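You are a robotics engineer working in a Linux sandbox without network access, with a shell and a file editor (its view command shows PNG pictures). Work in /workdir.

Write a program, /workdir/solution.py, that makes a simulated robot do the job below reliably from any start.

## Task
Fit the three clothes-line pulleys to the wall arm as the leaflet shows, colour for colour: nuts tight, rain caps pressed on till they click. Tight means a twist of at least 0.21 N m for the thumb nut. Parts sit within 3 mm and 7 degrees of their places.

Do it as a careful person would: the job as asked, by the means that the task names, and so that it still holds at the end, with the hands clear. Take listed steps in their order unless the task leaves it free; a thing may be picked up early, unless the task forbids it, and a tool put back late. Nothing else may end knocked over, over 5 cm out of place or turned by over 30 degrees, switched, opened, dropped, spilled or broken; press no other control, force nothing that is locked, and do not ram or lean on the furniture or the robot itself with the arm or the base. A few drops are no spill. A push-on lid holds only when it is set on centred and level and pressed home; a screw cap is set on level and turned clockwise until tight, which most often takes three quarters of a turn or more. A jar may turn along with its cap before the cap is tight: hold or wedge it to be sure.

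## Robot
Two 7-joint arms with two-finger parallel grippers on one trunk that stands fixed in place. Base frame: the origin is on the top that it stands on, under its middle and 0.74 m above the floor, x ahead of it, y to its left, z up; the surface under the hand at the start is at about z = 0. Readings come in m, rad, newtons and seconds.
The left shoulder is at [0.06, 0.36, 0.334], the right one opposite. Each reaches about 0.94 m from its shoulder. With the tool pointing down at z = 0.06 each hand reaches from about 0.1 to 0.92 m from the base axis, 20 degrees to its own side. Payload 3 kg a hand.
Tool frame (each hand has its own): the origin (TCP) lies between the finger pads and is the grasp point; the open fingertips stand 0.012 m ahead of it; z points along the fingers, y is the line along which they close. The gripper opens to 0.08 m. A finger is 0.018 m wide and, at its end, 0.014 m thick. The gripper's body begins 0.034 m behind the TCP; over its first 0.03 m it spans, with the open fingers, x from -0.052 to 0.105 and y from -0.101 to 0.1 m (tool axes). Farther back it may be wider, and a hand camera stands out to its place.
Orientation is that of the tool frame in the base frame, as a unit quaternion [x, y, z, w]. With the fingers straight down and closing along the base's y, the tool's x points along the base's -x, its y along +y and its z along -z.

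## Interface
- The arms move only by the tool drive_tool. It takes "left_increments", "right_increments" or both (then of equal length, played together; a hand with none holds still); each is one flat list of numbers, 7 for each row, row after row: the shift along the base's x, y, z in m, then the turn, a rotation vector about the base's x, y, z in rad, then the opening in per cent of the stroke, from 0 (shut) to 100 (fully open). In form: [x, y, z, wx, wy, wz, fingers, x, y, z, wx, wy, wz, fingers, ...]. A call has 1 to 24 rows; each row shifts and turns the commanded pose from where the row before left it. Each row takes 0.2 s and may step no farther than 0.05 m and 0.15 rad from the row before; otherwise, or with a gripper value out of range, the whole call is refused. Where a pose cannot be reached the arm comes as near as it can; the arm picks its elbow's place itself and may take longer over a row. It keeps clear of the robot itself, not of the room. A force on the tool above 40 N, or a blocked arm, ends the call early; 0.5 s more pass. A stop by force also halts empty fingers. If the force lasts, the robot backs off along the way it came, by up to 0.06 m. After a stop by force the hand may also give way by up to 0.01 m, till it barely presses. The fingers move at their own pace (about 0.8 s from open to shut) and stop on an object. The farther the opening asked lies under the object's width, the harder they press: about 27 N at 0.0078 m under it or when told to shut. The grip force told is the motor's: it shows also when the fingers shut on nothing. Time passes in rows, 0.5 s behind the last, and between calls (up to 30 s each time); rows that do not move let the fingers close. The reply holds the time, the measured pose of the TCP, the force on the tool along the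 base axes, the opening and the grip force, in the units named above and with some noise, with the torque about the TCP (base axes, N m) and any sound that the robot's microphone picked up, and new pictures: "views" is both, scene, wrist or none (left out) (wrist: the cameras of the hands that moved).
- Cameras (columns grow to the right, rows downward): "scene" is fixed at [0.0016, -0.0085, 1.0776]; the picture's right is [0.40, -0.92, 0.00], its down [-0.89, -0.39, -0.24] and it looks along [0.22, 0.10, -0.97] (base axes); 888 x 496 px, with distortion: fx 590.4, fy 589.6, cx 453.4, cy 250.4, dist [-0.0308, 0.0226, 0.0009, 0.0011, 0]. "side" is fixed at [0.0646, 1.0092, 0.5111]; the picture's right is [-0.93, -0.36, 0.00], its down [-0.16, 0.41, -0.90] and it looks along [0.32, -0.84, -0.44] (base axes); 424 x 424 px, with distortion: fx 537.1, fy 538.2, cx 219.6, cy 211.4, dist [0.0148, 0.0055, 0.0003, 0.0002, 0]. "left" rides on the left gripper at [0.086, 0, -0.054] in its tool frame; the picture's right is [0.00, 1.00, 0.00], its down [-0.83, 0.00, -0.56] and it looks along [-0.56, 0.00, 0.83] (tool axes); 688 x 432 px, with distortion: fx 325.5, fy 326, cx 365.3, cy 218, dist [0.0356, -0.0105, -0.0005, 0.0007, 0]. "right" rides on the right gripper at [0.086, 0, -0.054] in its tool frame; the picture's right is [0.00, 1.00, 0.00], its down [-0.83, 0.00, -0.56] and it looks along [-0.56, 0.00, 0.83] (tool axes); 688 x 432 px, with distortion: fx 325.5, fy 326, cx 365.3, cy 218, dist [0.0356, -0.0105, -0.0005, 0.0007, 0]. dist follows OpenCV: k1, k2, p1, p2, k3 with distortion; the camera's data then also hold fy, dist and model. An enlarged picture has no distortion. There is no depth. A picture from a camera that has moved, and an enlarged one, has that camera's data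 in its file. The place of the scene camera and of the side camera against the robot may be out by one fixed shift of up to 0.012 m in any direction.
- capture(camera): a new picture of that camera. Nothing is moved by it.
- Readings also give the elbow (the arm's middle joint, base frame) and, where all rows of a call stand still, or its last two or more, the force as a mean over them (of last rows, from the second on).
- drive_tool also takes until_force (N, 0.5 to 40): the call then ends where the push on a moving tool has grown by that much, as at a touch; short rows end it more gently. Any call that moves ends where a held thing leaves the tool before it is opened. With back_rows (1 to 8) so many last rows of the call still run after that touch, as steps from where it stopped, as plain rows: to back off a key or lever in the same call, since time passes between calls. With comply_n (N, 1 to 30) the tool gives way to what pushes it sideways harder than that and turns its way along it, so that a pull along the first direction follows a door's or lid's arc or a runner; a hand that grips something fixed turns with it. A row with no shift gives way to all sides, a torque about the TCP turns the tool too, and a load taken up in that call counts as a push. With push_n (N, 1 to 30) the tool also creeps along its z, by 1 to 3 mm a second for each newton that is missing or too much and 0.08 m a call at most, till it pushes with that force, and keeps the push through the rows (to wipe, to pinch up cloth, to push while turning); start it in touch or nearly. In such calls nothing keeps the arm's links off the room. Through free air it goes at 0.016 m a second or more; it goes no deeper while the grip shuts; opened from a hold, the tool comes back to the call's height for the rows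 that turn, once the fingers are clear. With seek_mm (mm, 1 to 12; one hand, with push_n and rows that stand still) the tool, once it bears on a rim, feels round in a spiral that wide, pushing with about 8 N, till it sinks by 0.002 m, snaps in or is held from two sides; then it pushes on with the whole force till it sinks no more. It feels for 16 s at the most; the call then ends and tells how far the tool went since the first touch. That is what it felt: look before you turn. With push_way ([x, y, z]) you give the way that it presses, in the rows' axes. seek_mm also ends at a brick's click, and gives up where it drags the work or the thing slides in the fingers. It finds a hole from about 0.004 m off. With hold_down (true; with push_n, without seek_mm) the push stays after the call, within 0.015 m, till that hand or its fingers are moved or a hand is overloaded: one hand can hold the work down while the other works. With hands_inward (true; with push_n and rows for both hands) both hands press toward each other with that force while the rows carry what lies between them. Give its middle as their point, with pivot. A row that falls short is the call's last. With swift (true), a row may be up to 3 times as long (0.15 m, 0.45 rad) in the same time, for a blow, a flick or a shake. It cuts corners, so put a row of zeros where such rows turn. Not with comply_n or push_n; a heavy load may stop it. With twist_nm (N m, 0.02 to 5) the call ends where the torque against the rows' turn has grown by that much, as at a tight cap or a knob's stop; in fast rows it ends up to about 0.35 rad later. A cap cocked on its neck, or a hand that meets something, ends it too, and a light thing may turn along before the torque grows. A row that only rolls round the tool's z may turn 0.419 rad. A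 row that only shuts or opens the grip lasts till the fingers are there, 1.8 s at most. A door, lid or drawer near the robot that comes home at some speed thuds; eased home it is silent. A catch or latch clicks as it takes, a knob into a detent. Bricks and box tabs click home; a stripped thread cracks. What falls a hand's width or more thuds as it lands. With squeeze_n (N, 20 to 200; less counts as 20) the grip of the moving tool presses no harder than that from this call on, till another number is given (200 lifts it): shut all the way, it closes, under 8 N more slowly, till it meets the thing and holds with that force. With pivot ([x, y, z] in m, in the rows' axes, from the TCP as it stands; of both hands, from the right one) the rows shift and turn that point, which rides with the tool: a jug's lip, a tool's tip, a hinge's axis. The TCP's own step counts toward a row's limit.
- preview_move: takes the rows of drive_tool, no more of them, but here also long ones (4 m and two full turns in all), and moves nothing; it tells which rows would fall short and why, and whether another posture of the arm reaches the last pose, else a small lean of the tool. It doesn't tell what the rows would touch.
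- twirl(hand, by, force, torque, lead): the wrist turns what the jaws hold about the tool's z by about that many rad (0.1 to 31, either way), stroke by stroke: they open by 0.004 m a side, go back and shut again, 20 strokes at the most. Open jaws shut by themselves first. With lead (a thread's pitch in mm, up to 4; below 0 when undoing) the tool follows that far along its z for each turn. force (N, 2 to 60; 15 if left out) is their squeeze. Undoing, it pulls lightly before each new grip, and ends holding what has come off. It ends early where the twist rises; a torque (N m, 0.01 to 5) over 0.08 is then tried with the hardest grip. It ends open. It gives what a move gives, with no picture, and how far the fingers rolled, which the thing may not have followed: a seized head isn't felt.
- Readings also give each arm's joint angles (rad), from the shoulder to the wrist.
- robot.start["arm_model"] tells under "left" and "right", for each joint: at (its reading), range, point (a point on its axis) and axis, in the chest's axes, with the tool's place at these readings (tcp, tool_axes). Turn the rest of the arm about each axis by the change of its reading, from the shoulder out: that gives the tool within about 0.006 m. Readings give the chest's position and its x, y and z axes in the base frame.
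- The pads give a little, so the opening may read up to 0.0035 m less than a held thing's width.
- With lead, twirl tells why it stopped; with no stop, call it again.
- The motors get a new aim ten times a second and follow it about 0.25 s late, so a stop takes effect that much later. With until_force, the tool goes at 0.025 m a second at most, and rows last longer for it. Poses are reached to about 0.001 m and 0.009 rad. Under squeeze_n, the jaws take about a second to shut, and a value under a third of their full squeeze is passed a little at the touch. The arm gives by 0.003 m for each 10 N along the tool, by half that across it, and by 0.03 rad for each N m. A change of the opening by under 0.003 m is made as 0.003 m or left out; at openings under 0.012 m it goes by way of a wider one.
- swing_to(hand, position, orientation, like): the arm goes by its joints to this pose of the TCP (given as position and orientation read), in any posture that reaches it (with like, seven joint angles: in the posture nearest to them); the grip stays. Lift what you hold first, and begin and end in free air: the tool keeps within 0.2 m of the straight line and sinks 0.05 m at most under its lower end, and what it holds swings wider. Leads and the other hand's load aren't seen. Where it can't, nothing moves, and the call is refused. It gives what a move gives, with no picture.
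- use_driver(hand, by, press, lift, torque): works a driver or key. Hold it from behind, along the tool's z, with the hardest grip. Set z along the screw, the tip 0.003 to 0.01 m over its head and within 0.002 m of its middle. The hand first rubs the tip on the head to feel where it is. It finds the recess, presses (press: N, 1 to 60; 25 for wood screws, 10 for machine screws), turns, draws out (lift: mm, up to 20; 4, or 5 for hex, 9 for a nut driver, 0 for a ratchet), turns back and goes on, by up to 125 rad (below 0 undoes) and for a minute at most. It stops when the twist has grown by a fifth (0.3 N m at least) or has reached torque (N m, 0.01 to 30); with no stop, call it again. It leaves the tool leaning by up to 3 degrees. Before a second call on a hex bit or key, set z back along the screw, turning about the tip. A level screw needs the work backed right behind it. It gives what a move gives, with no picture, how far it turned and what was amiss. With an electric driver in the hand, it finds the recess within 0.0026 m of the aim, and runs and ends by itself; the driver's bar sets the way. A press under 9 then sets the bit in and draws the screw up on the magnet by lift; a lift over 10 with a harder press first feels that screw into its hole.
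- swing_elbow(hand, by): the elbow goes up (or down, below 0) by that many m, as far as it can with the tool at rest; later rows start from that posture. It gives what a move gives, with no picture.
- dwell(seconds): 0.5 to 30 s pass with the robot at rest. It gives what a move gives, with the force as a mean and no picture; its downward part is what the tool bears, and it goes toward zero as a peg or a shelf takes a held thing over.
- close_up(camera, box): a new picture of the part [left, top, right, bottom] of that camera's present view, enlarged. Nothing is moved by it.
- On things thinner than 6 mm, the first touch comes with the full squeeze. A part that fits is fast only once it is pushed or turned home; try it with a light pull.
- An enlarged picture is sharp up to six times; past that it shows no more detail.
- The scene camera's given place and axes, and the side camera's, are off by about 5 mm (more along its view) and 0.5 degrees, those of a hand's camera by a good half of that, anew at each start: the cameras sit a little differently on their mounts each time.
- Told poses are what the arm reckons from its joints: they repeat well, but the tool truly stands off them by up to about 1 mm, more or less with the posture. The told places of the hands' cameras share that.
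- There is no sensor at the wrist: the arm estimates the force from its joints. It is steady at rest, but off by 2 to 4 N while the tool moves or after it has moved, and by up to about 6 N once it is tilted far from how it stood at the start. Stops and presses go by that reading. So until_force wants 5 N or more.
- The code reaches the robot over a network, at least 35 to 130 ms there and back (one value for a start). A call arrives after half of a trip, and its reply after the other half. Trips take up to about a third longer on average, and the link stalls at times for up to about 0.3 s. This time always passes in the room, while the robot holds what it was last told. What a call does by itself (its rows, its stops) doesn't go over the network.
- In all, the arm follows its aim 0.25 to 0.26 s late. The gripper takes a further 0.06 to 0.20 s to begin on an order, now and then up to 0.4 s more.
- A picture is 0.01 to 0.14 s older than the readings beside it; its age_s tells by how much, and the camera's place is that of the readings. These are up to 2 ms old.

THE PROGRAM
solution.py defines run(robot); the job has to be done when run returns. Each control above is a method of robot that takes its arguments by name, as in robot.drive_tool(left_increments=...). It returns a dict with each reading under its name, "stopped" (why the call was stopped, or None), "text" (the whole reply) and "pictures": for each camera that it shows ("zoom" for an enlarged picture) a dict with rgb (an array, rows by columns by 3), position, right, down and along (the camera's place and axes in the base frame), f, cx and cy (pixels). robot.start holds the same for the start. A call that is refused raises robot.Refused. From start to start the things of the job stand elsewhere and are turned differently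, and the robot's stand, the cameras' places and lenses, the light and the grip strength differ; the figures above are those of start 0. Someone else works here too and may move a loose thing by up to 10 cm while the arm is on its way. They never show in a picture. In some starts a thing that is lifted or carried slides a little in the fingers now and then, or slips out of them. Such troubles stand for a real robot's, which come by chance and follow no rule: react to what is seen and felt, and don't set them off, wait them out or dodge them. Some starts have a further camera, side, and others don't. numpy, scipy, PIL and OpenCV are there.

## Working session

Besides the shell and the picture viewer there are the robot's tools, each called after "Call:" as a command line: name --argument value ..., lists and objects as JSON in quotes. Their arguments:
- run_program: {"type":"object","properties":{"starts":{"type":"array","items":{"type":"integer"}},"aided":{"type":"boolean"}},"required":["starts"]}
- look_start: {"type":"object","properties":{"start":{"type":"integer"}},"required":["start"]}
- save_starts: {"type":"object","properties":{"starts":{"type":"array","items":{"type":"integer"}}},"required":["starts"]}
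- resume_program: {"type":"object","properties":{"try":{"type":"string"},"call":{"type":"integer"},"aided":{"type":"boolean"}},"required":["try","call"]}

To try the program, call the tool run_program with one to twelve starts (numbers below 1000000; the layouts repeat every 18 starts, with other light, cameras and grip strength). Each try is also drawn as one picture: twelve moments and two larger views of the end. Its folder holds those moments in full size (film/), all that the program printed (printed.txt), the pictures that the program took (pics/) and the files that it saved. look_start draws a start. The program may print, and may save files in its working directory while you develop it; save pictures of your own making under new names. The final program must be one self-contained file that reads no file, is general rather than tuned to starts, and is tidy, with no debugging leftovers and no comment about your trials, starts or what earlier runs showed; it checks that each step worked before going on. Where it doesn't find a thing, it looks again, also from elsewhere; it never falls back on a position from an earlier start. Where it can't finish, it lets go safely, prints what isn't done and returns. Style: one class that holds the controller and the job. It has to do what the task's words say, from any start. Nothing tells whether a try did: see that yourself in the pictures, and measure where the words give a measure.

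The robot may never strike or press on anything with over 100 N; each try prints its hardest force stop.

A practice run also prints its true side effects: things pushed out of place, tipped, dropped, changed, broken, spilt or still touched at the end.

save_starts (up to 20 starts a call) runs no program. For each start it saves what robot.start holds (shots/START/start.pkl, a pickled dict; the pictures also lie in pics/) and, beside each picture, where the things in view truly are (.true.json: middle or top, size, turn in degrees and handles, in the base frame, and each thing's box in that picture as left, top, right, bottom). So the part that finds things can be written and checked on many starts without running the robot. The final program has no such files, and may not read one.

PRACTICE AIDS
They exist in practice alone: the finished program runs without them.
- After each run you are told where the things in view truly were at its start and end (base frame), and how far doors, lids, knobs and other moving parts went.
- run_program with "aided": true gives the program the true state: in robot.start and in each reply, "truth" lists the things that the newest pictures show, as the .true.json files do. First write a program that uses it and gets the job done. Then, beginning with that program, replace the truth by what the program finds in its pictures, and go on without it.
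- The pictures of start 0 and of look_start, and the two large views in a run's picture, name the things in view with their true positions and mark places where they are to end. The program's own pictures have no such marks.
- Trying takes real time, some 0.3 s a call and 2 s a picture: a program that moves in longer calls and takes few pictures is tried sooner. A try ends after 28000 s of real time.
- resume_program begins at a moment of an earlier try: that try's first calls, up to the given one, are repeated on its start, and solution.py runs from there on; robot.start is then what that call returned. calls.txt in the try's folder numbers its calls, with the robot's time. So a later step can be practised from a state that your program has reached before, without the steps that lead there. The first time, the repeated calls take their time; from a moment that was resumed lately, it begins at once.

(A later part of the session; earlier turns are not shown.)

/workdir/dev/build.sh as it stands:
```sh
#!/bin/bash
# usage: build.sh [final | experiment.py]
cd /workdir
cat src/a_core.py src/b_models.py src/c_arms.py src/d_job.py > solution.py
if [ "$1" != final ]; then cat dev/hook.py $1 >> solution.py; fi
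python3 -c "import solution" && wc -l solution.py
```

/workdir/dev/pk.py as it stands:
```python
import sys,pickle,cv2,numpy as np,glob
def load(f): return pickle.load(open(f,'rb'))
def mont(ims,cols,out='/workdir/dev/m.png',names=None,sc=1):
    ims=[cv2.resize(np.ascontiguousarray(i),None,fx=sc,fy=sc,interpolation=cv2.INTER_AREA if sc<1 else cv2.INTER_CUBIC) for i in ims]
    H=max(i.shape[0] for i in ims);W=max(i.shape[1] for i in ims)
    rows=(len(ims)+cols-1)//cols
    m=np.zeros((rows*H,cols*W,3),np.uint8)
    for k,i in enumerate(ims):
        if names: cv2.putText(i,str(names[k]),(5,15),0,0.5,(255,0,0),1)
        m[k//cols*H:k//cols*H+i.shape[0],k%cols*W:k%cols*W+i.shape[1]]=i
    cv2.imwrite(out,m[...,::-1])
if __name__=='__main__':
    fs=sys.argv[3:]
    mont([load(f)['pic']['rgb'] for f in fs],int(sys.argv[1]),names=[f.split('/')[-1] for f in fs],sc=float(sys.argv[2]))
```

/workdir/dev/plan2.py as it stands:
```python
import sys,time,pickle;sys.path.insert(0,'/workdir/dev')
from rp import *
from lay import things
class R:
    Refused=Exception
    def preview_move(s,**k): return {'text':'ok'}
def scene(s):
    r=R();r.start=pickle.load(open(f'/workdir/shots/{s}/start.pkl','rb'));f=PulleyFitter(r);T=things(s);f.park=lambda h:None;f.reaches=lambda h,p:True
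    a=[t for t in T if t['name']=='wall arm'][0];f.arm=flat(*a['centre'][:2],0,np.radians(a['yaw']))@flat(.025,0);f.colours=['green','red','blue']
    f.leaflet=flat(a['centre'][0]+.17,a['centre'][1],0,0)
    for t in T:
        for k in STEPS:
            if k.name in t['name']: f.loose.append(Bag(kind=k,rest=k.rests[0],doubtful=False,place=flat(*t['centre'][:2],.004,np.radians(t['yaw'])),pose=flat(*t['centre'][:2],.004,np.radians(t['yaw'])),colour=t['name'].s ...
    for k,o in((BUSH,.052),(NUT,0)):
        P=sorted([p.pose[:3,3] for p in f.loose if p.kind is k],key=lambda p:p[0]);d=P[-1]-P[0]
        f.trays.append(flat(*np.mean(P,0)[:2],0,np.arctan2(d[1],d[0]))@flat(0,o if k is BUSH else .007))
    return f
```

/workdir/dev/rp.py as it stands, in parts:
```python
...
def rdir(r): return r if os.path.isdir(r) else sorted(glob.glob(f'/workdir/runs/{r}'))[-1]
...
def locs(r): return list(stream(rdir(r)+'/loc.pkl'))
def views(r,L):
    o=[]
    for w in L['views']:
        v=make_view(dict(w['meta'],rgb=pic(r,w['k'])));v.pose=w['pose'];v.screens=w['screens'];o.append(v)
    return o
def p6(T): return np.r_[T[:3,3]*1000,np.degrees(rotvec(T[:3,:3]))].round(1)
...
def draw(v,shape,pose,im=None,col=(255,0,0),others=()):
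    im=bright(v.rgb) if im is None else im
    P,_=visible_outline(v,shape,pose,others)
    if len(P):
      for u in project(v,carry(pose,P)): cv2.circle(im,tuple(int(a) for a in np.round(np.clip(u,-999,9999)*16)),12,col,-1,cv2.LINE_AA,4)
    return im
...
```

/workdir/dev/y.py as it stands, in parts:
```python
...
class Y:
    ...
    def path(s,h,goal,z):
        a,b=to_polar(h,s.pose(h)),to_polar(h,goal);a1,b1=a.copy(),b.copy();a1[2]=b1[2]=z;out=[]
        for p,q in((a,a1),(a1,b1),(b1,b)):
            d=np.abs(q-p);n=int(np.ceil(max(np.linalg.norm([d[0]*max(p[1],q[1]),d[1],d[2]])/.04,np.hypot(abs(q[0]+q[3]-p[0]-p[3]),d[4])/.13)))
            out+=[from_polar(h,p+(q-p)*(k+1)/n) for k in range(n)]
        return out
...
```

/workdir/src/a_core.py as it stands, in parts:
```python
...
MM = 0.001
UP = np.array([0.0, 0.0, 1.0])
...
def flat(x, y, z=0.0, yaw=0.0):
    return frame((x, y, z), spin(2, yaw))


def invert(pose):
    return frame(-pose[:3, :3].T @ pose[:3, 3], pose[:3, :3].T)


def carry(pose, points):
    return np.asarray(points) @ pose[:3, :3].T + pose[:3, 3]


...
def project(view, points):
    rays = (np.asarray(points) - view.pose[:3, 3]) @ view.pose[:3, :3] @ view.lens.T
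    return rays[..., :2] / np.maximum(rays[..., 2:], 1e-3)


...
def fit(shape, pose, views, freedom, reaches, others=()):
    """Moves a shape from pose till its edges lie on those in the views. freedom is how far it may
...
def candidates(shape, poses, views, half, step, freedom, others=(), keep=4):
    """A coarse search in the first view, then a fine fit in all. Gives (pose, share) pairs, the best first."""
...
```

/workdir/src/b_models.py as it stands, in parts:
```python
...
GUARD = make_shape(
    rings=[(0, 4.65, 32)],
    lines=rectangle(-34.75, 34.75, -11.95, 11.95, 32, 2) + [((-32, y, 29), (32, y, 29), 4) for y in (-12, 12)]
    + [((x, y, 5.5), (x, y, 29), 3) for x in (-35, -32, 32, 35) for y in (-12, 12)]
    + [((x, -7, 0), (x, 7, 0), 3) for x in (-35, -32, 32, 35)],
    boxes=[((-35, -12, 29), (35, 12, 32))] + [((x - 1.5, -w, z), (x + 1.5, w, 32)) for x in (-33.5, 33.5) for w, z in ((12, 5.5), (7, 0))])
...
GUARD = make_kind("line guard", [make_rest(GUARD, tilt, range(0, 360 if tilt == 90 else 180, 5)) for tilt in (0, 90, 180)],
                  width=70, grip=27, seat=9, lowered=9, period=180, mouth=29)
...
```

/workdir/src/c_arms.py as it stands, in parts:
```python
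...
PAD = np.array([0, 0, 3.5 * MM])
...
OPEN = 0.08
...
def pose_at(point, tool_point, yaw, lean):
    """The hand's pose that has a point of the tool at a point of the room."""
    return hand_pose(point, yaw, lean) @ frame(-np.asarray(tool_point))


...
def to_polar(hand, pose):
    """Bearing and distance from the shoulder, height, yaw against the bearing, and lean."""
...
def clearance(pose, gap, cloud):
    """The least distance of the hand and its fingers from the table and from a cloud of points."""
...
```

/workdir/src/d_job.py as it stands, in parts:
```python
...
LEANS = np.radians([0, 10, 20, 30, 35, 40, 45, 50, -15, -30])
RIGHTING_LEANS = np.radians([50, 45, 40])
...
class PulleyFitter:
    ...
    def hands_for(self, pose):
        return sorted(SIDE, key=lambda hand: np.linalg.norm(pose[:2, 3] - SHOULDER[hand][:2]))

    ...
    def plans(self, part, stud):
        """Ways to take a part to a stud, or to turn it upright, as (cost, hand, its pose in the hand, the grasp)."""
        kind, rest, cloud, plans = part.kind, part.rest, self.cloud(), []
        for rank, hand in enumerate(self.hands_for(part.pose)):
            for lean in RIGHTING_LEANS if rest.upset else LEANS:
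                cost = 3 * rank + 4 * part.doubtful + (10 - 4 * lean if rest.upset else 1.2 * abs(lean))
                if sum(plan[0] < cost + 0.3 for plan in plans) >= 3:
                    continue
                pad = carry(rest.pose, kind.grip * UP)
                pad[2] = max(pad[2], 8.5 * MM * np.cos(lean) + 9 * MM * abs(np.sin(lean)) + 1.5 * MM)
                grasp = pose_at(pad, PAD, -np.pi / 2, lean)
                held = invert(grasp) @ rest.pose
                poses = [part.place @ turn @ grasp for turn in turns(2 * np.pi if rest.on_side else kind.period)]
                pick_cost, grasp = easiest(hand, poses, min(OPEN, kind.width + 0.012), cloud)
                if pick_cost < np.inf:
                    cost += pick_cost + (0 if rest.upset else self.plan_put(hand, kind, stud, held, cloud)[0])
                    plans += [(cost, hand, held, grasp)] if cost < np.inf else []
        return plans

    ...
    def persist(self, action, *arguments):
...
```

```bash
cd /workdir; sed -n '95,400p' runs/031_start43/log.txt | cut -c1-330
```

```text
     locate height_on_stud [285.4 144.5   7.2   0.9  -0.8 -89.9] share 0.91 L15
< height_on_stud 0.0087
< make_fast True
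> choose (line guard, (2)) [956/18]
> search_for (line guard, (2)) [956/18]
> scan (right, 0.3200, -0.1700, line guard) [956/18]
   #45 t400 r n14 d[  76.4 -314.5  187.1] w0.01 g100  -> [ 360.9 -170.5  302.2] F [-1.8, 2.6, 0.5] Tz 0.09 gap 79.8 0.0  
   #46 close_up [210, 58, 513, 249] P14 
   #47 close_up [212, 181, 514, 370] P15 
  loose [('nut', '', 191, -156, 0, ''), ('nut', '', 283, -158, 0, ''), ('cap', '', 282, -212, 0, ''), ('cap', '', 190, -210, 0, ''), ('guard', '', 373, -130, 90, ''), ('nut', '', 375, -160, 0, ''), ('cap', '', 374, -214, 0, '')]
> choose (line guard, (2)) [978/26]
> scan (right, 0.3200, -0.3300, line guard) [978/26]
   #48 t411 r n6 d[  -0. -160.    0.] w0.00 g100  -> [ 361.  -330.2  301.9] F [0.1, 1.5, 0.7] Tz 0.15 gap 79.8 0.0  
   #49 close_up [209, 57, 513, 248] P16 
   #50 close_up [212, 180, 514, 370] P17 
  loose [('nut', '', 191, -156, 0, ''), ('nut', '', 283, -158, 0, ''), ('guard', '', 373, -130, 90, ''), ('nut', '', 375, -160, 0, ''), ('cap', '', 282, -212, 0, ''), ('cap', '', 191, -210, 0, ''), ('cap', '', 374, -214, 0, '')]
> choose (line guard, (2)) [1006/39]
> scan (right, 0.3200, 0.0000, line guard) [1006/39]
   #51 t427 r n13 d[  0. 330.   0.] w0.00 g100  -> [360.7   0.  301.9] F [-1.9, 1.1, 0.7] Tz 0.05 gap 79.8 0.0  
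   #52 close_up [210, 58, 513, 248] P18 
   #53 close_up [212, 181, 514, 370] P19 
  loose [('nut', '', 191, -156, 0, ''), ('nut', '', 283, -158, 0, ''), ('guard', '', 373, -130, 90, ''), ('nut', '', 375, -160, 0, ''), ('cap', '', 282, -212, 0, ''), ('cap', '', 191, -210, 0, ''), ('cap', '', 374, -214, 0, '')]
> choose (line guard, (2)) [1044/49]
> scan (left, 0.3200, 0.3300, line guard) [1044/49]
   #54 t442 r n20 d[  41.2 -547.    27.9] w-0.50 g100  -> [ 402.  -546.9  329.7] F [-0.4, 1.6, 0.5] Tz 0.11 gap 79.8 0.1  
   #55 t444 l n9 d[ -41.2 -217.   -27.9] w-0.50 g100  -> [360.1 331.  302.7] F [0.9, 1.8, 1.8] Tz -0.03 gap 79.6 0.1  
   #56 close_up [210, 56, 513, 246] P20 
   #57 close_up [212, 180, 512, 368] P21 
  loose [('nut', '', 191, -156, 0, ''), ('nut', '', 283, -158, 0, ''), ('guard', '', 373, -130, 90, ''), ('nut', '', 375, -160, 0, ''), ('cap', '', 282, -212, 0, ''), ('cap', '', 191, -210, 0, ''), ('cap', '', 374, -214, 0, '')]
> choose (line guard, (2)) [1089/61]
> scan (left, 0.3200, 0.1200, line guard) [1089/61]
   #58 t458 l n8 d[   0. -210.    0.] w0.00 g100  -> [360.2 120.7 302.6] F [1.1, 2.0, 2.0] Tz 0.15 gap 79.6 0.0  
   #59 close_up [211, 59, 513, 249] P22 
   #60 close_up [212, 182, 512, 370] P23 
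  loose [('nut', '', 191, -156, 0, ''), ('nut', '', 283, -158, 0, ''), ('guard', '', 373, -130, 90, ''), ('nut', '', 375, -160, 0, ''), ('cap', '', 282, -212, 0, ''), ('cap', '', 191, -210, 0, ''), ('cap', '', 374, -214, 0, '')]
> choose (line guard, (2)) [1119/70]
> scan (left, 0.3200, 0.5200, line guard) [1119/70]
   #61 t471 l n14 d[  0. 400.   0.] w0.00 g100  -> [360.1 521.  302. ] F [2.4, 1.6, 2.0] Tz 0.2 gap 79.6 0.0  
   #62 close_up [211, 59, 513, 249] P24 
   #63 close_up [212, 182, 513, 370] P25 
  loose [('nut', '', 191, -156, 0, ''), ('nut', '', 283, -158, 0, ''), ('guard', '', 373, -130, 90, ''), ('nut', '', 375, -160, 0, ''), ('cap', '', 282, -212, 0, ''), ('cap', '', 191, -210, 0, ''), ('cap', '', 374, -214, 0, '')]
> choose (line guard, (2)) [1153/80]
Traceback (most recent call last):
  File "solution.py", line 1401, in run
    globals().get('experiment', PulleyFitter.run)(f)
    ~~~~~~~~~~~~~~~~~~~~~~~~~~~~~~~~~~~~~~~~~~~~~^^^
  File "solution.py", line 1406, in experiment
    f.persist(f.do_step,GUARD);print(f.stacks and [len(s) for s in f.stacks])
    ~~~~~~~~~^^^^^^^^^^^^^^^^^
  File "solution.py", line 1283, in persist
    return action(*arguments)
  File "solution.py", line 1361, in g
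    _log('>', name, _fmt(a), '[%.0f/%.0f]' % (_tm.time() - _T0, _tm.process_time())); r = f(self, *a, **k)
                                                                                          ~^^^^^^^^^^^^^^^
  File "solution.py", line 1268, in do_step
    plan = self.choose(kind, studs) or self.search_for(kind, studs)
                                       ~~~~~~~~~~~~~~~^^^^^^^^^^^^^
  File "solution.py", line 1361, in g
    _log('>', name, _fmt(a), '[%.0f/%.0f]' % (_tm.time() - _T0, _tm.process_time())); r = f(self, *a, **k)
                                                                                          ~^^^^^^^^^^^^^^^
  File "solution.py", line 1259, in search_for
    raise Stuck("no %s can be found and reached" % kind.name)
<run_path>.Stuck: no line guard can be found and reached
```

```bash
cd /workdir; cat /tmp/a.py; cat dev/rp.py; grep -n "loose" runs/031_start43/log.txt | head -3 | cut -c1-400; ls runs/031_start43/
```

```text
import sys,time;sys.path.insert(0,'/workdir/dev')
from plan2 import *
def load(fn):
    d=pickle.load(open(fn,'rb'));f=PulleyFitter.__new__(PulleyFitter);f.__dict__.update(d)
    f.loose=[Bag(**dict(q,kind=STEPS[q['kind']],rest=STEPS[q['kind']].rests[q['rest']])) for q in d['loose']];f.stacks=[[STEPS[k] for k,z in s] for s in d['stacks']];return f
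fn=sorted(glob.glob('/workdir/runs/030_start43/state_*.pkl'),key=lambda s:int(s.split('_')[-1][:-4]))[3];f=load(fn);cloud=f.cloud()
for part in f.loose:
  if part.rest.upset:
    print(p6(part.place),[ (h,to_polar(h,part.place)[:2]) for h in SIDE])
    for hand in SIDE:
      for lean in np.radians([50,45,40,30,-30,-40]):
        for flip in (0,):
          pad=carry(part.rest.pose,GUARD.grip*UP);pad[2]=max(pad[2],8.5*MM*np.cos(lean)+9*MM*abs(np.sin(lean))+1.5*MM)
          g=part.place@pose_at(pad,PAD,-np.pi/2 if lean>0 else np.pi/2,lean)
          print(hand,round(np.degrees(lean)),to_polar(hand,g)*[57.3,1e3,1e3,57.3,57.3],'room %.2f %.2f clear %.1f'%(joint_room(hand,g),joint_room(hand,raised(g)),1e3*clearance(g,OPEN,cloud)))
"""tools for recorded runs"""
import sys,pickle,glob,cv2,numpy as np,os
sys.path.insert(0,'/workdir/dev')
from pk import mont
for _f in ('a_core','b_models','c_arms','d_job'): exec(open(f'/workdir/src/{_f}.py').read())
np.set_printoptions(precision=2,suppress=True,linewidth=170)
def rdir(r): return r if os.path.isdir(r) else sorted(glob.glob(f'/workdir/runs/{r}'))[-1]
def picfiles(r): return [f for f in sorted(glob.glob(rdir(r)+'/pics/*.png'),key=lambda f:int(os.path.basename(f).split('_')[0])) if not os.path.basename(f).startswith('000_')]
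def pic(r,k): return np.ascontiguousarray(cv2.imread(picfiles(r)[k-1])[...,::-1])
def stream(f):
    f=open(f,'rb')
    while True:
        try: yield pickle.load(f)
        except Exception: return
def locs(r): return list(stream(rdir(r)+'/loc.pkl'))
def views(r,L):
    o=[]
    for w in L['views']:
        v=make_view(dict(w['meta'],rgb=pic(r,w['k'])));v.pose=w['pose'];v.screens=w['screens'];o.append(v)
    return o
def p6(T): return np.r_[T[:3,3]*1000,np.degrees(rotvec(T[:3,:3]))].round(1)
def bright(im): return np.uint8(255*(im/255)**.7)
def draw(v,shape,pose,im=None,col=(255,0,0),others=()):
    im=bright(v.rgb) if im is None else im
    P,_=visible_outline(v,shape,pose,others)
    if len(P):
      for u in project(v,carry(pose,P)): cv2.circle(im,tuple(int(a) for a in np.round(np.clip(u,-999,9999)*16)),12,col,-1,cv2.LINE_AA,4)
    return im
def others_of(L): return L['a'][1] if len(L['a'])>1 else L['kw'].get('others',())
if __name__=='__main__':
    r=sys.argv[1];ims=[];names=[];A=None
    for a in sys.argv[2:]:
        if a[0]=='P': ims.append(bright(pic(r,int(a[1:]))));names.append(a)
        elif a[0]=='L':
            A=A or {L['i']:L for L in locs(r)};L=A[int(a[1:])]
            for v in views(r,L): ims.append(draw(v,L['shape'],L['r'][0],others=others_of(L)));names.append('%s %s %.2f'%(a,L['who'],L['r'][1]))
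        else: r=a;A=None
    mont(ims,2,names=names,sc=1 if len(ims)<7 else .75)
18:  loose [('guard', '', 186, -96, 0, ''), ('nut', '', 191, -156, 0, ''), ('cap', '', 190, -210, 0, ''), ('guard', '', 285, -98, 0, ''), ('nut', '', 376, -160, 0, ''), ('nut', '', 284, -158, 0, ''), ('cap', '', 374, -214, 0, ''), ('cap', '', 283, -212, 0, ''), ('guard', '', 373, -127, 90, '?')]
104:  loose [('nut', '', 191, -156, 0, ''), ('nut', '', 283, -158, 0, ''), ('cap', '', 282, -212, 0, ''), ('cap', '', 190, -210, 0, ''), ('guard', '', 373, -130, 90, ''), ('nut', '', 375, -160, 0, ''), ('cap', '', 374, -214, 0, '')]
110:  loose [('nut', '', 191, -156, 0, ''), ('nut', '', 283, -158, 0, ''), ('guard', '', 373, -130, 90, ''), ('nut', '', 375, -160, 0, ''), ('cap', '', 282, -212, 0, ''), ('cap', '', 191, -210, 0, ''), ('cap', '', 374, -214, 0, '')]
calls.txt
film
film.png
loc.pkl
log.txt
pics
printed.txt
rec.pkl
solution.py
state_0.pkl
state_22.pkl
state_25.pkl
state_41.pkl
state_44.pkl
state_47.pkl
state_50.pkl
state_53.pkl
state_57.pkl
state_60.pkl
state_63.pkl
state_7.pkl
```

```bash
cd /workdir; cat > /tmp/b.py <<'E'
import sys;sys.path.insert(0,'/workdir/dev')
from rp import *
r='031_start43'
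ims=[]
for L in locs(r):
    if L['who']!='spot_parts': continue
    v=views(r,L)[0];middle=L['poses'];half=L['half']
    if abs(middle[0]-.373)>.1 or abs(middle[1]+.13)>.15: continue
    rest=GUARD.rests[1]
    poses=[flat(*middle,2*MM,yaw)@rest.pose for yaw in rest.yaws]
    c=candidates(rest.shape,poses,[v],(*half,0),1.5*MM,rest.freedom,keep=10)
    print(L['i'],[(p6(p@invert(rest.pose))[[0,1,2,5]].tolist(),round(s,2)) for p,s in c[:4]])
    t=fit(rest.shape,flat(.3725,-.1335,.003)@rest.pose,[v],rest.freedom,[1.2*MM,.7*MM,.4*MM,.3*MM]);print('  true',p6(t[0]@invert(rest.pose)),t[1])
    for p in (c[0][0],t[0]):
        im=draw(v,rest.shape,p);u=project(v,p[:3,3]).astype(int);ims.append(cv2.resize(im[max(0,u[1]-110):u[1]+110,max(0,u[0]-110):u[0]+110],(440,440)))
mont(ims,4)
E
python3 /tmp/b.py
```

```text
2 [([243.1, -180.1, 2.0, -171.6], np.float64(0.11)), ([240.4, 58.1, 1.1, -10.4], np.float64(0.11)), ([234.1, 43.9, 2.1, 168.9], np.float64(0.09)), ([243.0, 42.1, 2.2, 169.0], np.float64(0.07))]
  true [ 373.6 -133.5    3.     0.     0.     1.2] 1.4542352188188309e-05
3 [([512.8, -125.9, 2.9, -179.8], np.float64(0.59)), ([522.5, -126.0, 1.0, -179.9], np.float64(0.27)), ([473.9, -50.7, 2.1, -1.2], np.float64(0.05)), ([462.7, -50.5, 2.5, -1.3], np.float64(0.03))]
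  true [ 373.  -132.6    2.9   -0.     0.     0.4] 0.017562618806828825
17 [([302.8, -203.3, 2.3, -91.4], np.float64(0.29)), ([296.2, -91.6, 1.8, -91.3], np.float64(0.27)), ([328.2, -66.7, 2.3, 178.8], np.float64(0.11)), ([359.9, -229.7, 2.8, -0.9], np.float64(0.08))]
  true [ 372.  -133.8    3.    -0.     0.    -1.2] 5.9677331121808884e-06
21 [([296.5, -84.7, 2.0, -91.8], np.float64(0.2)), ([328.9, -62.8, 1.7, 178.8], np.float64(0.18)), ([462.5, -63.6, 1.8, 179.1], np.float64(0.04)), ([443.0, -63.3, 1.6, 178.9], np.float64(0.04))]
  true [ 371.8 -133.4    3.     0.    -0.    -0.6] 0.0
```

View /workdir/dev/m.png

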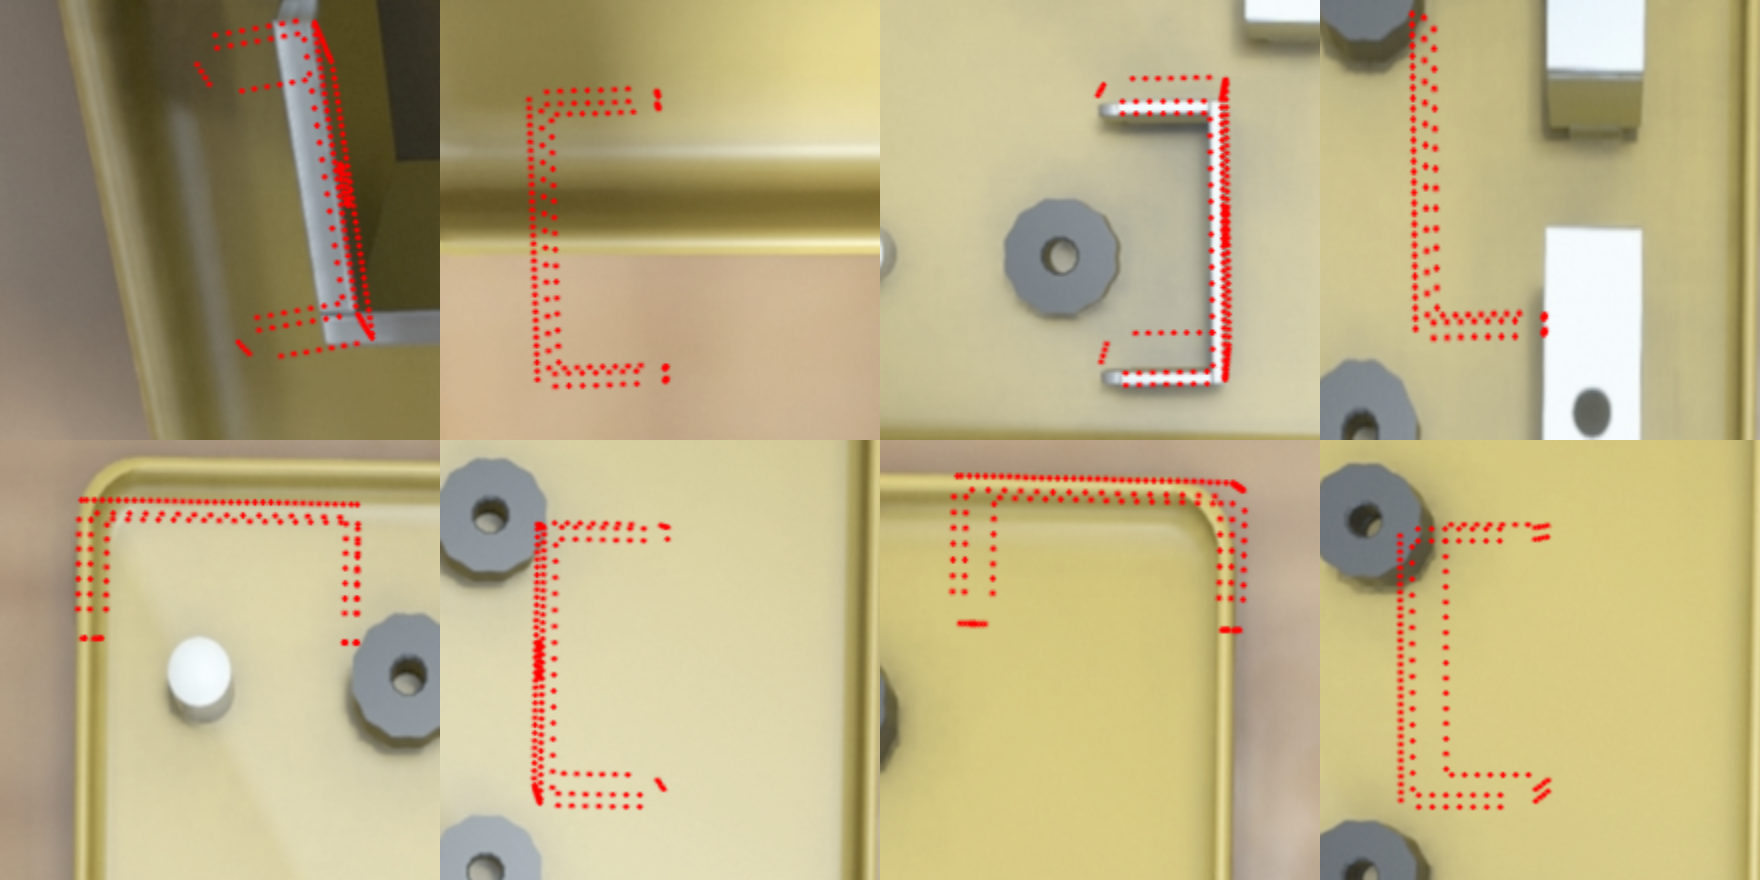

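```bash
cd /workdir; ls runs/031_start43/pics | grep png | head -40 | tr '\n' ' '; head -20 runs/031_start43/log.txt | cut -c1-200; head -5 runs/031_start43/calls.txt
```

```text
200_right.png 204_zoom.png 207_zoom.png 208_zoom.png 212_zoom.png 217_zoom.png 218_right.png 227_zoom.png 228_right.png 231_zoom.png 237_zoom.png 238_right.png 247_zoom.png 248_right.png 251_zoom.png 252_zoom.png 254_zoom.png 255_zoom.png 258_zoom.png 259_zoom.png 262_zoom.png 263_zoom.png 266_zoom.png 267_zoom.png 269_zoom.png 270_zoom.png > do_step (line guard) [749/1]
> choose (line guard, (0, 1, 2)) [749/1]
   #1 preview every row is in reach
< choose plan(right line guard None stud 0 polar [ 39. 415.  34.  50.  -0.])
> pick (plan(right line guard None stud 0 polar [ 39. 415.  34.  50.  -0.])) [751/2]
   #2 t322 r n12 d[  98.2 -245.5  -40.5] w-0.03 g100  -> [382.9 -99.5  74.6] F [-0.3, 3.0, 2.5] Tz 0.12 gap 79.8 0.0  
   #3 close_up [217, 152, 495, 327] P1 
     locate pick [ 382.7 -111.3    2.8   -0.     0.   180. ] share 0.14 L1
> withdraw () [756/2]
> let_go (right) [756/2]
   #4 t324 r n4 d[ 0.   0.  40.5] w0.00 g100  -> [383.4 -99.2 115.4] F [0.5, 1.1, 0.4] Tz 0.09 gap 79.8 0.2  
> untwist (right) [759/2]
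> do_step (line guard) [759/2]
> scan (right, 0.3842, -0.1005, line guard) [759/2]
   #5 t328 r n15 d[ 41.1   0.  187.1] w-1.55 g100  -> [424.1 -99.6 302.6] F [-2.3, 2.1, -0.9] Tz 0.04 gap 79.8 0.0  
   #6 close_up [210, 59, 513, 249] P2 
   #7 close_up [212, 182, 514, 371] P3 
  loose [('guard', '', 186, -96, 0, ''), ('nut', '', 191, -156, 0, ''), ('cap', '', 190, -210, 0, ''), ('guard', '', 285, -98, 0, ''), ('nut', '', 376, -160, 0, ''), ('nut', '', 284, -158, 0, ''), ('c
> choose (line guard, (0, 1, 2)) [782/12]
   #8 preview every row is in reach
1 1.7 s drive_tool
2 2.7 s drive_tool
3 5.2 s drive_tool
4 7.8 s drive_tool
5 7.9 s capture
```

```bash
cd /workdir; python3 - <<'E'
p='dev/rp.py'; s=open(p).read()
s=s.replace("def picfiles(r): return [f for f in sorted(glob.glob(rdir(r)+'/pics/*.png'),key=lambda f:int(os.path.basename(f).split('_')[0])) if not os.path.basename(f).startswith('000_')]",
"""def picfiles(r):
    fs=sorted(glob.glob(rdir(r)+'/pics/*.png'),key=lambda f:int(os.path.basename(f).split('_')[0]));n0=os.path.basename(fs[0]).split('_')[0]
    return [f for f in fs if os.path.basename(f).split('_')[0]!=n0]""")
open(p,'w').write(s)
E
sed -i 's/flat(.3725,-.1335,.003)@rest.pose/flat(.3727,-.127,.003,np.pi)@rest.pose/' /tmp/b.py; python3 /tmp/b.py
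```

```text
2 [([372.7, -127.1, 1.7, -178.9], np.float64(0.53)), ([320.0, -51.1, 1.8, -1.2], np.float64(0.08)), ([310.5, -50.8, 1.4, -1.4], np.float64(0.04)), ([261.4, -49.6, 1.0, -1.3], np.float64(0.04))]
  true [ 372.8 -126.5    2.2    0.    -0.   180. ] 0.7609052672173445
3 [([377.3, -127.1, 3.5, -178.5], np.float64(0.35)), ([415.8, -97.8, 1.9, 88.5], np.float64(0.27)), ([390.8, -110.8, 1.5, 0.0], np.float64(0.25)), ([389.3, -127.4, 2.0, -176.3], np.float64(0.17))]
  true [ 372.8 -126.5    2.    -0.     0.  -179.8] 0.7823919264068481
17 [([372.6, -129.6, 2.5, -179.9], np.float64(0.59)), ([387.0, -234.5, 2.9, -1.2], np.float64(0.17)), ([416.1, -97.8, 1.6, 88.4], np.float64(0.16)), ([414.8, -155.2, 1.4, 88.8], np.float64(0.09))]
  true [ 372.6 -126.9    2.3    0.    -0.   179.8] 0.6008971486290241
21 [([372.5, -127.0, 2.2, -179.9], np.float64(0.71)), ([416.1, -91.4, 1.9, 88.8], np.float64(0.24)), ([384.9, -111.7, 0.5, -0.2], np.float64(0.13)), ([416.0, -100.1, 1.9, 88.7], np.float64(0.13))]
  true [ 372.5 -127.     2.     0.    -0.  -179.9] 0.7131809782654364
```

View /workdir/dev/m.png

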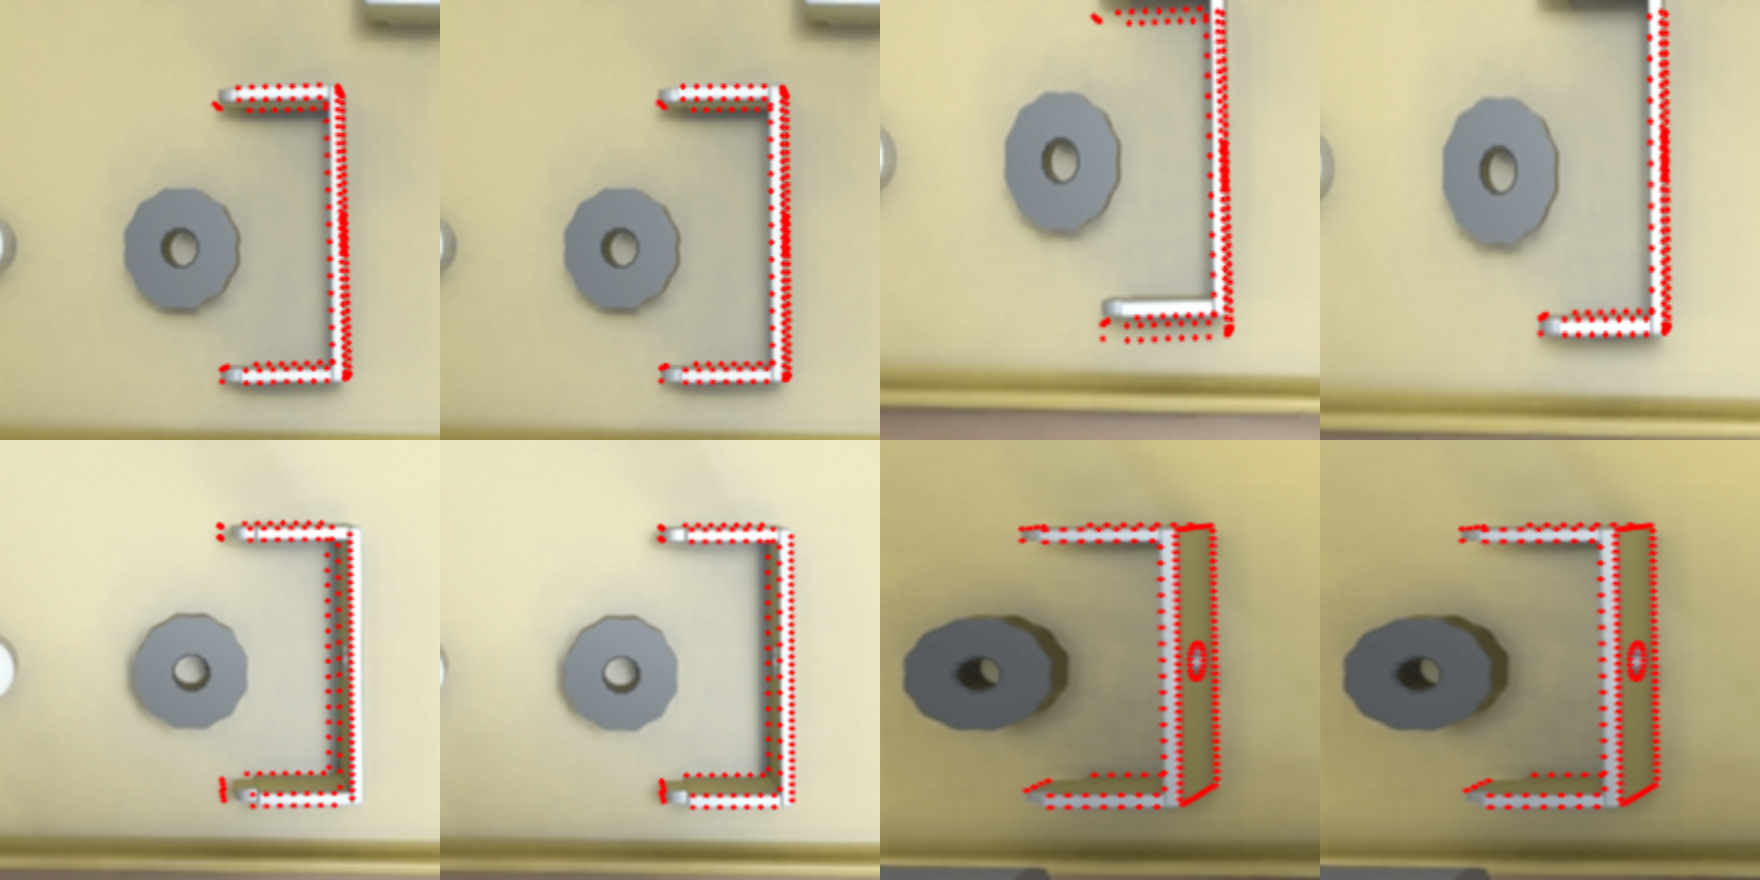

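```bash
cd /workdir; sed -i "s#030_start43/state_\*.pkl'),key=lambda s:int(s.split('_')\[-1\]\[:-4\]))\[3\]#031_start43/state_*.pkl'),key=lambda s:int(s.split('_')[-1][:-4]))[-1]#" /tmp/a.py; python3 /tmp/a.py
```

```text
[ 372.6 -129.6    4.    -0.    -0.  -179.9] [('left', array([-1.  ,  0.58])), ('right', array([0.64, 0.39]))]
left 50 [ -57.07  574.96   20.11 -212.87   50.  ] room -0.62 -0.53 clear -4.2
left 45 [ -57.09  575.13   20.35 -212.86   45.  ] room -0.50 -0.44 clear -4.2
left 40 [ -57.1   575.32   20.48 -212.85   40.  ] room -0.40 -0.34 clear -4.2
left 30 [ -57.12  575.74   20.39 -212.82   30.  ] room -0.32 0.42 clear -4.2
left -30 [-57.12 575.74  20.39 -32.81 -30.  ] room -0.28 0.48 clear -4.2
left -40 [-57.1  575.32  20.48 -32.83 -40.  ] room -0.39 -0.33 clear -14.3
right 50 [ 37.22 392.5   20.11  52.86  50.  ] room 0.83 0.77 clear -4.2
right 45 [ 37.2  392.38  20.35  52.88  45.  ] room 0.78 0.73 clear -4.2
right 40 [ 37.17 392.24  20.48  52.91  40.  ] room 0.72 0.68 clear -4.2
right 30 [ 37.11 391.94  20.39  52.97  30.  ] room 0.63 0.59 clear -4.2
right -30 [  37.11  391.94   20.39 -127.04  -30.  ] room 0.47 0.36 clear -4.2
right -40 [  37.17  392.24   20.48 -127.1   -40.  ] room 0.50 0.40 clear -14.3
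```

```bash
cd /workdir; python3 - <<'E'
p='src/d_job.py'; s=open(p).read()
old=s[s.index("        for rank, hand in enumerate(self.hands_for(part.pose)):"):s.index("                grasp = pose_at(pad, PAD, -np.pi / 2, lean)")]
new='''        top = carry(rest.pose, kind.skin)[:, 2].max()
        ways = list(itertools.product(RIGHTING_LEANS, (0, 5 * MM, 0.01)) if rest.upset else itertools.product(LEANS, [0]))
        for rank, hand in enumerate(self.hands_for(part.pose)):
            for lean, higher in ways:
                cost = 3 * rank + 4 * part.doubtful + 300 * higher + (10 - 4 * lean if rest.upset else 1.2 * abs(lean))
                pad = carry(rest.pose, kind.grip * UP)
                pad[2] = max(pad[2], 8.5 * MM * np.cos(lean) + 9 * MM * abs(np.sin(lean)) + 1.5 * MM) + higher
                if sum(plan[0] < cost + 0.3 for plan in plans) >= 3 or (higher and pad[2] > top):
                    continue
'''
open(p,'w').write(s.replace(old,new))
E
cat >> /tmp/a.py <<'E'
for part in f.loose:
  if part.rest.upset:
    for c,h,held,g in f.plans(part,2): print(c,h,to_polar(h,g)*[57.3,1e3,1e3,57.3,57.3],clearance(g,OPEN,cloud))
E
python3 /tmp/a.py | tail -8; cat > dev/x/exp.py <<'E'
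STATE='/workdir/runs/031_start43/state_44.pkl'
def experiment(f):
    f.persist(f.do_step,GUARD);print(f.stacks and [len(s) for s in f.stacks])
E
dev/build.sh dev/x/exp.py; grep -n "#4[3-5] " runs/031_start43/log.txt | cut -c1-150; sed -n '243,250p' runs/031_start43/calls.txt; wc -l runs/031_start43/calls.txt
```

```text
right 45 [ 37.2  392.38  20.35  52.88  45.  ] room 0.78 0.73 clear -4.2
right 40 [ 37.17 392.24  20.48  52.91  40.  ] room 0.72 0.68 clear -4.2
right 30 [ 37.11 391.94  20.39  52.97  30.  ] room 0.63 0.59 clear -4.2
right -30 [  37.11  391.94   20.39 -127.04  -30.  ] room 0.47 0.36 clear -4.2
right -40 [  37.17  392.24   20.48 -127.1   -40.  ] room 0.50 0.40 clear -14.3
11.004043728744996 right [ 37.22 392.5   30.11  52.86  50.  ] 0.0017986915516390541
10.956327482201988 right [ 37.2  392.38  30.35  52.88  45.  ] 0.002526111451602458
11.42286801709926 right [ 37.17 392.24  30.48  52.91  40.  ] 0.0022663884864456557
1408 solution.py
92:   #43 close_up [209, 183, 512, 373] P12 
93:   #44 capture  P13 
101:   #45 t400 r n14 d[  76.4 -314.5  187.1] w0.01 g100  -> [ 360.9 -170.5  302.2] F [-1.8, 2.6, 0.5] Tz 0.09 gap 79.8 0.0  
230 runs/031_start43/calls.txt
```

Call:
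resume_program --try "031_start43" --call 211

```text
start 43: the program ran to its end; ended at 475 s after 35 calls; force stops 0; side effects: none; picture: runs/032_start43/film.png
truly, at the start (base frame, m): wall arm middle [0.285, 0.17, 0.034], turned -90.0 degrees; axle bush middle [0.197, 0.426, 0.016], turned -89.0 degrees; green pulley middle [0.38, 0.515, 0.013], turned -89.0 degrees; line guard middle [0.186, -0.096, 0.02], turned -1.0 degrees; axle bush middle [0.289, 0.427, 0.016], turned -89.0 degrees; red pulley middle [0.196, 0.513, 0.013], turned -89.0 degrees; line guard middle [0.285, -0.098, 0.02], turned -1.0 degrees; axle bush middle [0.381, 0.428, 0.016], turned -89.0 degrees; blue pulley middle [0.288, 0.514, 0.013], turned -89.0 degrees; line guard middle [0.384, -0.101, 0.02], turned -1.0 degrees; thumb nut middle [0.192, -0.156, 0.011], turned -91.0 degrees; rain cap middle [0.191, -0.21, 0.013], turned -91.0 degrees; thumb nut middle [0.284, -0.158, 0.011], turned -91.0 degrees; rain cap middle [0.282, -0.212, 0.013], turned -91.0 degrees; thumb nut middle [0.376, -0.16, 0.011], turned -91.0 degrees; rain cap middle [0.374, -0.214, 0.013], turned -91.0 degrees
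truly, at the end (base frame, m): wall arm middle [0.285, 0.17, 0.034], turned -90.0 degrees; axle bush middle [0.285, 0.045, 0.026], turned -174.0 degrees; green pulley middle [0.286, 0.245, 0.027], turned -175.0 degrees; line guard middle [0.284, 0.145, 0.025], turned -90.0 degrees; red pulley middle [0.285, 0.146, 0.027], turned -136.0 degrees; line guard middle [0.285, 0.246, 0.025], turned -90.0 degrees; blue pulley middle [0.285, 0.045, 0.027], turned 179.0 degrees; line guard middle [0.284, 0.046, 0.025], turned 90.0 degrees; thumb nut middle [0.192, -0.156, 0.011], turned -91.0 degrees; rain cap middle [0.191, -0.21, 0.013], turned -91.0 degrees; thumb nut middle [0.284, -0.158, 0.011], turned -91.0 degrees; rain cap middle [0.282, -0.212, 0.013], turned -91.0 degrees; thumb nut middle [0.376, -0.16, 0.011], turned -91.0 degrees; rain cap middle [0.374, -0.214, 0.013], turned -91.0 degrees; yellow spares tray middle [0.284, -0.15, 0.007], turned -91.0 degrees; pulley leaflet middle [0.567, 0.302, 0.133], turned -88.0 degrees
[3, 3, 3]
```

```bash
cd /workdir; cut -c1-260 runs/032_start43/log.txt | head -90
```

```text
> do_step (line guard) [193/1]
> choose (line guard, (2)) [193/1]
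   #1 preview every row is in reach
< choose plan(right line guard None stud 2 polar [ 38. 394.  30.  54.  50.])
> pick (plan(right line guard None stud 2 polar [ 38. 394.  30.  54.  50.])) [193/1]
   #2 t401 r n18 d[  87.9 -264.5  -44.9] w1.59 g100  -> [ 372.2 -120.4   70.2] F [-1.0, 0.2, 1.0] Tz 0.22 gap 79.8 0.0  
   #3 close_up [239, 233, 481, 385] P1 
     locate pick [ 372.6 -150.7   15.3    0.   127.3  127.3] share 0.46 L1
   #4 t402 r n2 d[  0.1  -1.  -15. ] w-0.02 g100  -> [ 372.2 -121.5   54.6] F [-1.1, 0.1, 1.3] Tz 0.22 gap 79.8 0.1  
   #5 t404 r n8 d[  0.   0. -25.] w0.00 g100 {'until_force': 8} -> [ 372.6 -120.8   29.7] F [-1.0, 0.2, 2.5] Tz 0.27 gap 79.8 0.0  
   #6 t406 r n2 d[0. 0. 0.] w0.00 g0 {'squeeze_n': 30} -> [ 372.6 -120.8   29.7] F [-1.1, 0.2, 2.6] Tz 0.26 gap 69.7 24.9  
> set_down (right) [212/1]
   #7 preview every row is in reach
   #8 t413 r n22 d[ 57.3 145.6  26.3] w0.52 g0  -> [429.5  24.6  56.1] F [-1.4, 1.3, 1.2] Tz 0.09 gap 69.7 25.2  
   #9 t417 r n17 d[  0.   0. -31.] w0.00 g0 {'until_force': 6} -> [429.8  24.9  30.4] F [-1.3, 2.5, 2.1] Tz 0.15 gap 69.7 25.1 stopped in row 16 (right hand): the force on the tool changed by as much as was asked; the commanded pose now  
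> let_go (right) [243/3]
   #10 t418 r n2 d[0. 0. 0.] w0.00 g100  -> [429.8  24.9  30.4] F [-1.4, 2.1, 2.1] Tz 0.14 gap 79.8 0.0  
   #11 t420 r n6 d[ 0.   0.  84.6] w0.00 g100  -> [430.1  24.4 114.9] F [-0.5, 2.7, 0.1] Tz 0.21 gap 79.8 0.0  
> scan (right, 0.4300, 0.0246, line guard) [248/3]
   #12 t425 r n22 d[ 41.3  -0.3 187.1] w-2.10 g100  -> [471.7  24.2 302.4] F [-1.7, 1.2, -0.3] Tz -0.1 gap 79.8 0.1  
   #13 close_up [213, 58, 514, 247] P2 
   #14 close_up [215, 181, 514, 369] P3 
  loose [('nut', '', 191, -156, 0, ''), ('cap', '', 190, -210, 0, ''), ('nut', '', 376, -160, 0, ''), ('nut', '', 284, -158, 0, ''), ('cap', '', 374, -214, 0, ''), ('cap', '', 283, -212, 0, ''), ('guard', '', 424, 34, 0, '')]
> choose (line guard, (2)) [272/13]
   #15 t440 r n22 d[ -68.8 -571.6   27.9] w-0.50 g100  -> [ 401.8 -547.3  329.6] F [-0.1, 1.6, -0.3] Tz 0.02 gap 79.8 0.1  
   #16 preview every row is in reach
< choose plan(left line guard None stud 2 polar [-42. 490.  30. -18.  35.])
> pick (plan(left line guard None stud 2 polar [-42. 490.  30. -18.  35.])) [283/13]
   #17 t446 l n24 d[  22.8 -514.4 -260.1] w-1.54 g100  -> [424.5  33.7  69.8] F [1.3, 0.9, 2.6] Tz 0.08 gap 79.6 0.1  
   #18 close_up [228, 228, 493, 394] P4 
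     locate pick [423.9  34.3  -0.7   0.    0.   30.3] share 0.73 L4
   #19 t447 l n2 d[ -0.2   0.  -15. ] w-0.00 g100  -> [424.2  33.6  54.9] F [2.0, 1.1, 1.8] Tz 0.15 gap 79.6 0.1  
   #20 t449 l n8 d[  0.   0. -25.] w0.00 g100 {'until_force': 8} -> [424.6  33.6  30. ] F [0.0, 1.1, 2.5] Tz 0.16 gap 79.6 0.1  
   #21 t451 l n2 d[0. 0. 0.] w0.00 g0 {'squeeze_n': 30} -> [424.6  33.5  30. ] F [-0.2, 1.0, 2.6] Tz 0.15 gap 69.9 24.9  
> put (left, 2) [301/14]
> line_up (left, 2) [301/14]
   #22 t455 l n14 d[-137.4   12.    86.3] w1.04 g0  -> [287.1  45.9 116.8] F [2.1, 0.7, 0.3] Tz 0.05 gap 69.9 24.7  
   #23 close_up [231, 238, 488, 399] P5 
> measure_held (., left, line guard, [-15.5   0.   25.6 107.3 107.3  33.8]) [310/14]
     locate measure_held [285.9  45.4  85.   -0.2   0.1  89.9] share 0.77 L5
     locate measure_held [285.9  45.4  85.   -0.2   0.1  89.9] share 0.77 L6
< measure_held [-17.1  -0.2  26.2 107.4 107.5  34.3]
   #24 capture  P6 
     locate measure_arm [284.6 144.5  -0.5   0.    0.  -89.7] share 0.64 L7
< line_up [ 285.9   44.6   30.5    0.  -145.    -0.6]
> thread_on (left, line guard, [ 285.7   44.6   30.5    0.  -145.    -0.6]) [313/15]
   #25 t457 l n2 d[ -1.8   0.  -14.4] w-0.00 g0  -> [285.1  45.6 101.9] F [1.0, 0.8, 1.5] Tz 0.17 gap 69.9 25.0  
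   #26 t460 l n9 d[  0.   0. -29.] w0.00 g0 {'until_force': 9} -> [285.2  45.3  72.9] F [-0.3, 1.5, 2.5] Tz 0.11 gap 69.9 24.3  
   #27 t462 l n9 d[ 0.  0. -8.] w0.00 g0 {'until_force': 7} -> [285.3  45.4  65.2] F [1.7, 2.2, 2.3] Tz 0.26 gap 69.9 24.6  
   #28 t465 l n12 d[  0.    0.  -26.8] w0.00 g0 {'until_force': 9} -> [285.2  45.4  43.8] F [0.4, 0.9, 0.2] Tz 0.07 gap 69.9 24.8 stopped in row 11 (left hand): the force on the tool changed by as much as was asked; the commanded pose now l 
   #29 t470 l n24 d[ 0.   0.  -5.8] w0.00 g0 {'until_force': 12} -> [285.1  45.4  39.1] F [1.2, 0.2, 5.4] Tz -0.01 gap 69.9 24.6  
< thread_on True
> let_go (left) [372/15]
   #30 t471 l n2 d[0.  0.  1.6] w0.00 g0  -> [284.5  45.9  40.2] F [1.9, 0.1, 1.2] Tz 0.02 gap 69.9 24.5  
   #31 t473 l n2 d[0. 0. 0.] w0.00 g100  -> [284.5  45.9  40. ] F [1.9, 0.8, 1.4] Tz 0.03 gap 80.0 0.0  
   #32 t474 l n5 d[ 0.   0.  75.4] w0.00 g100  -> [284.4  45.9 115.3] F [2.5, 0.6, 2.2] Tz -0.04 gap 80.0 0.1  
> make_fast (line guard, 2) [384/15]
> height_on_stud (left, line guard, 2) [384/15]
   #33 t475 l n2 d[0. 0. 0.] w0.00 g100  -> [284.6  45.9 115.2] F [2.5, 0.6, 2.2] Tz -0.05 gap 80.0 0.0  
   #34 close_up [213, 225, 501, 406] P7 
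   #35 capture  P8 
     locate measure_arm [283.9 144.9  -0.6   0.    0.  -90. ] share 0.61 L8
     locate height_on_stud [284.   45.4   8.1   0.2  -0.7 -90. ] share 0.64 L9
< height_on_stud 0.0088
< make_fast True
```

```bash
cd /workdir; dev/build.sh; cp -r src dev/src_033
```

```text
1405 solution.py
```

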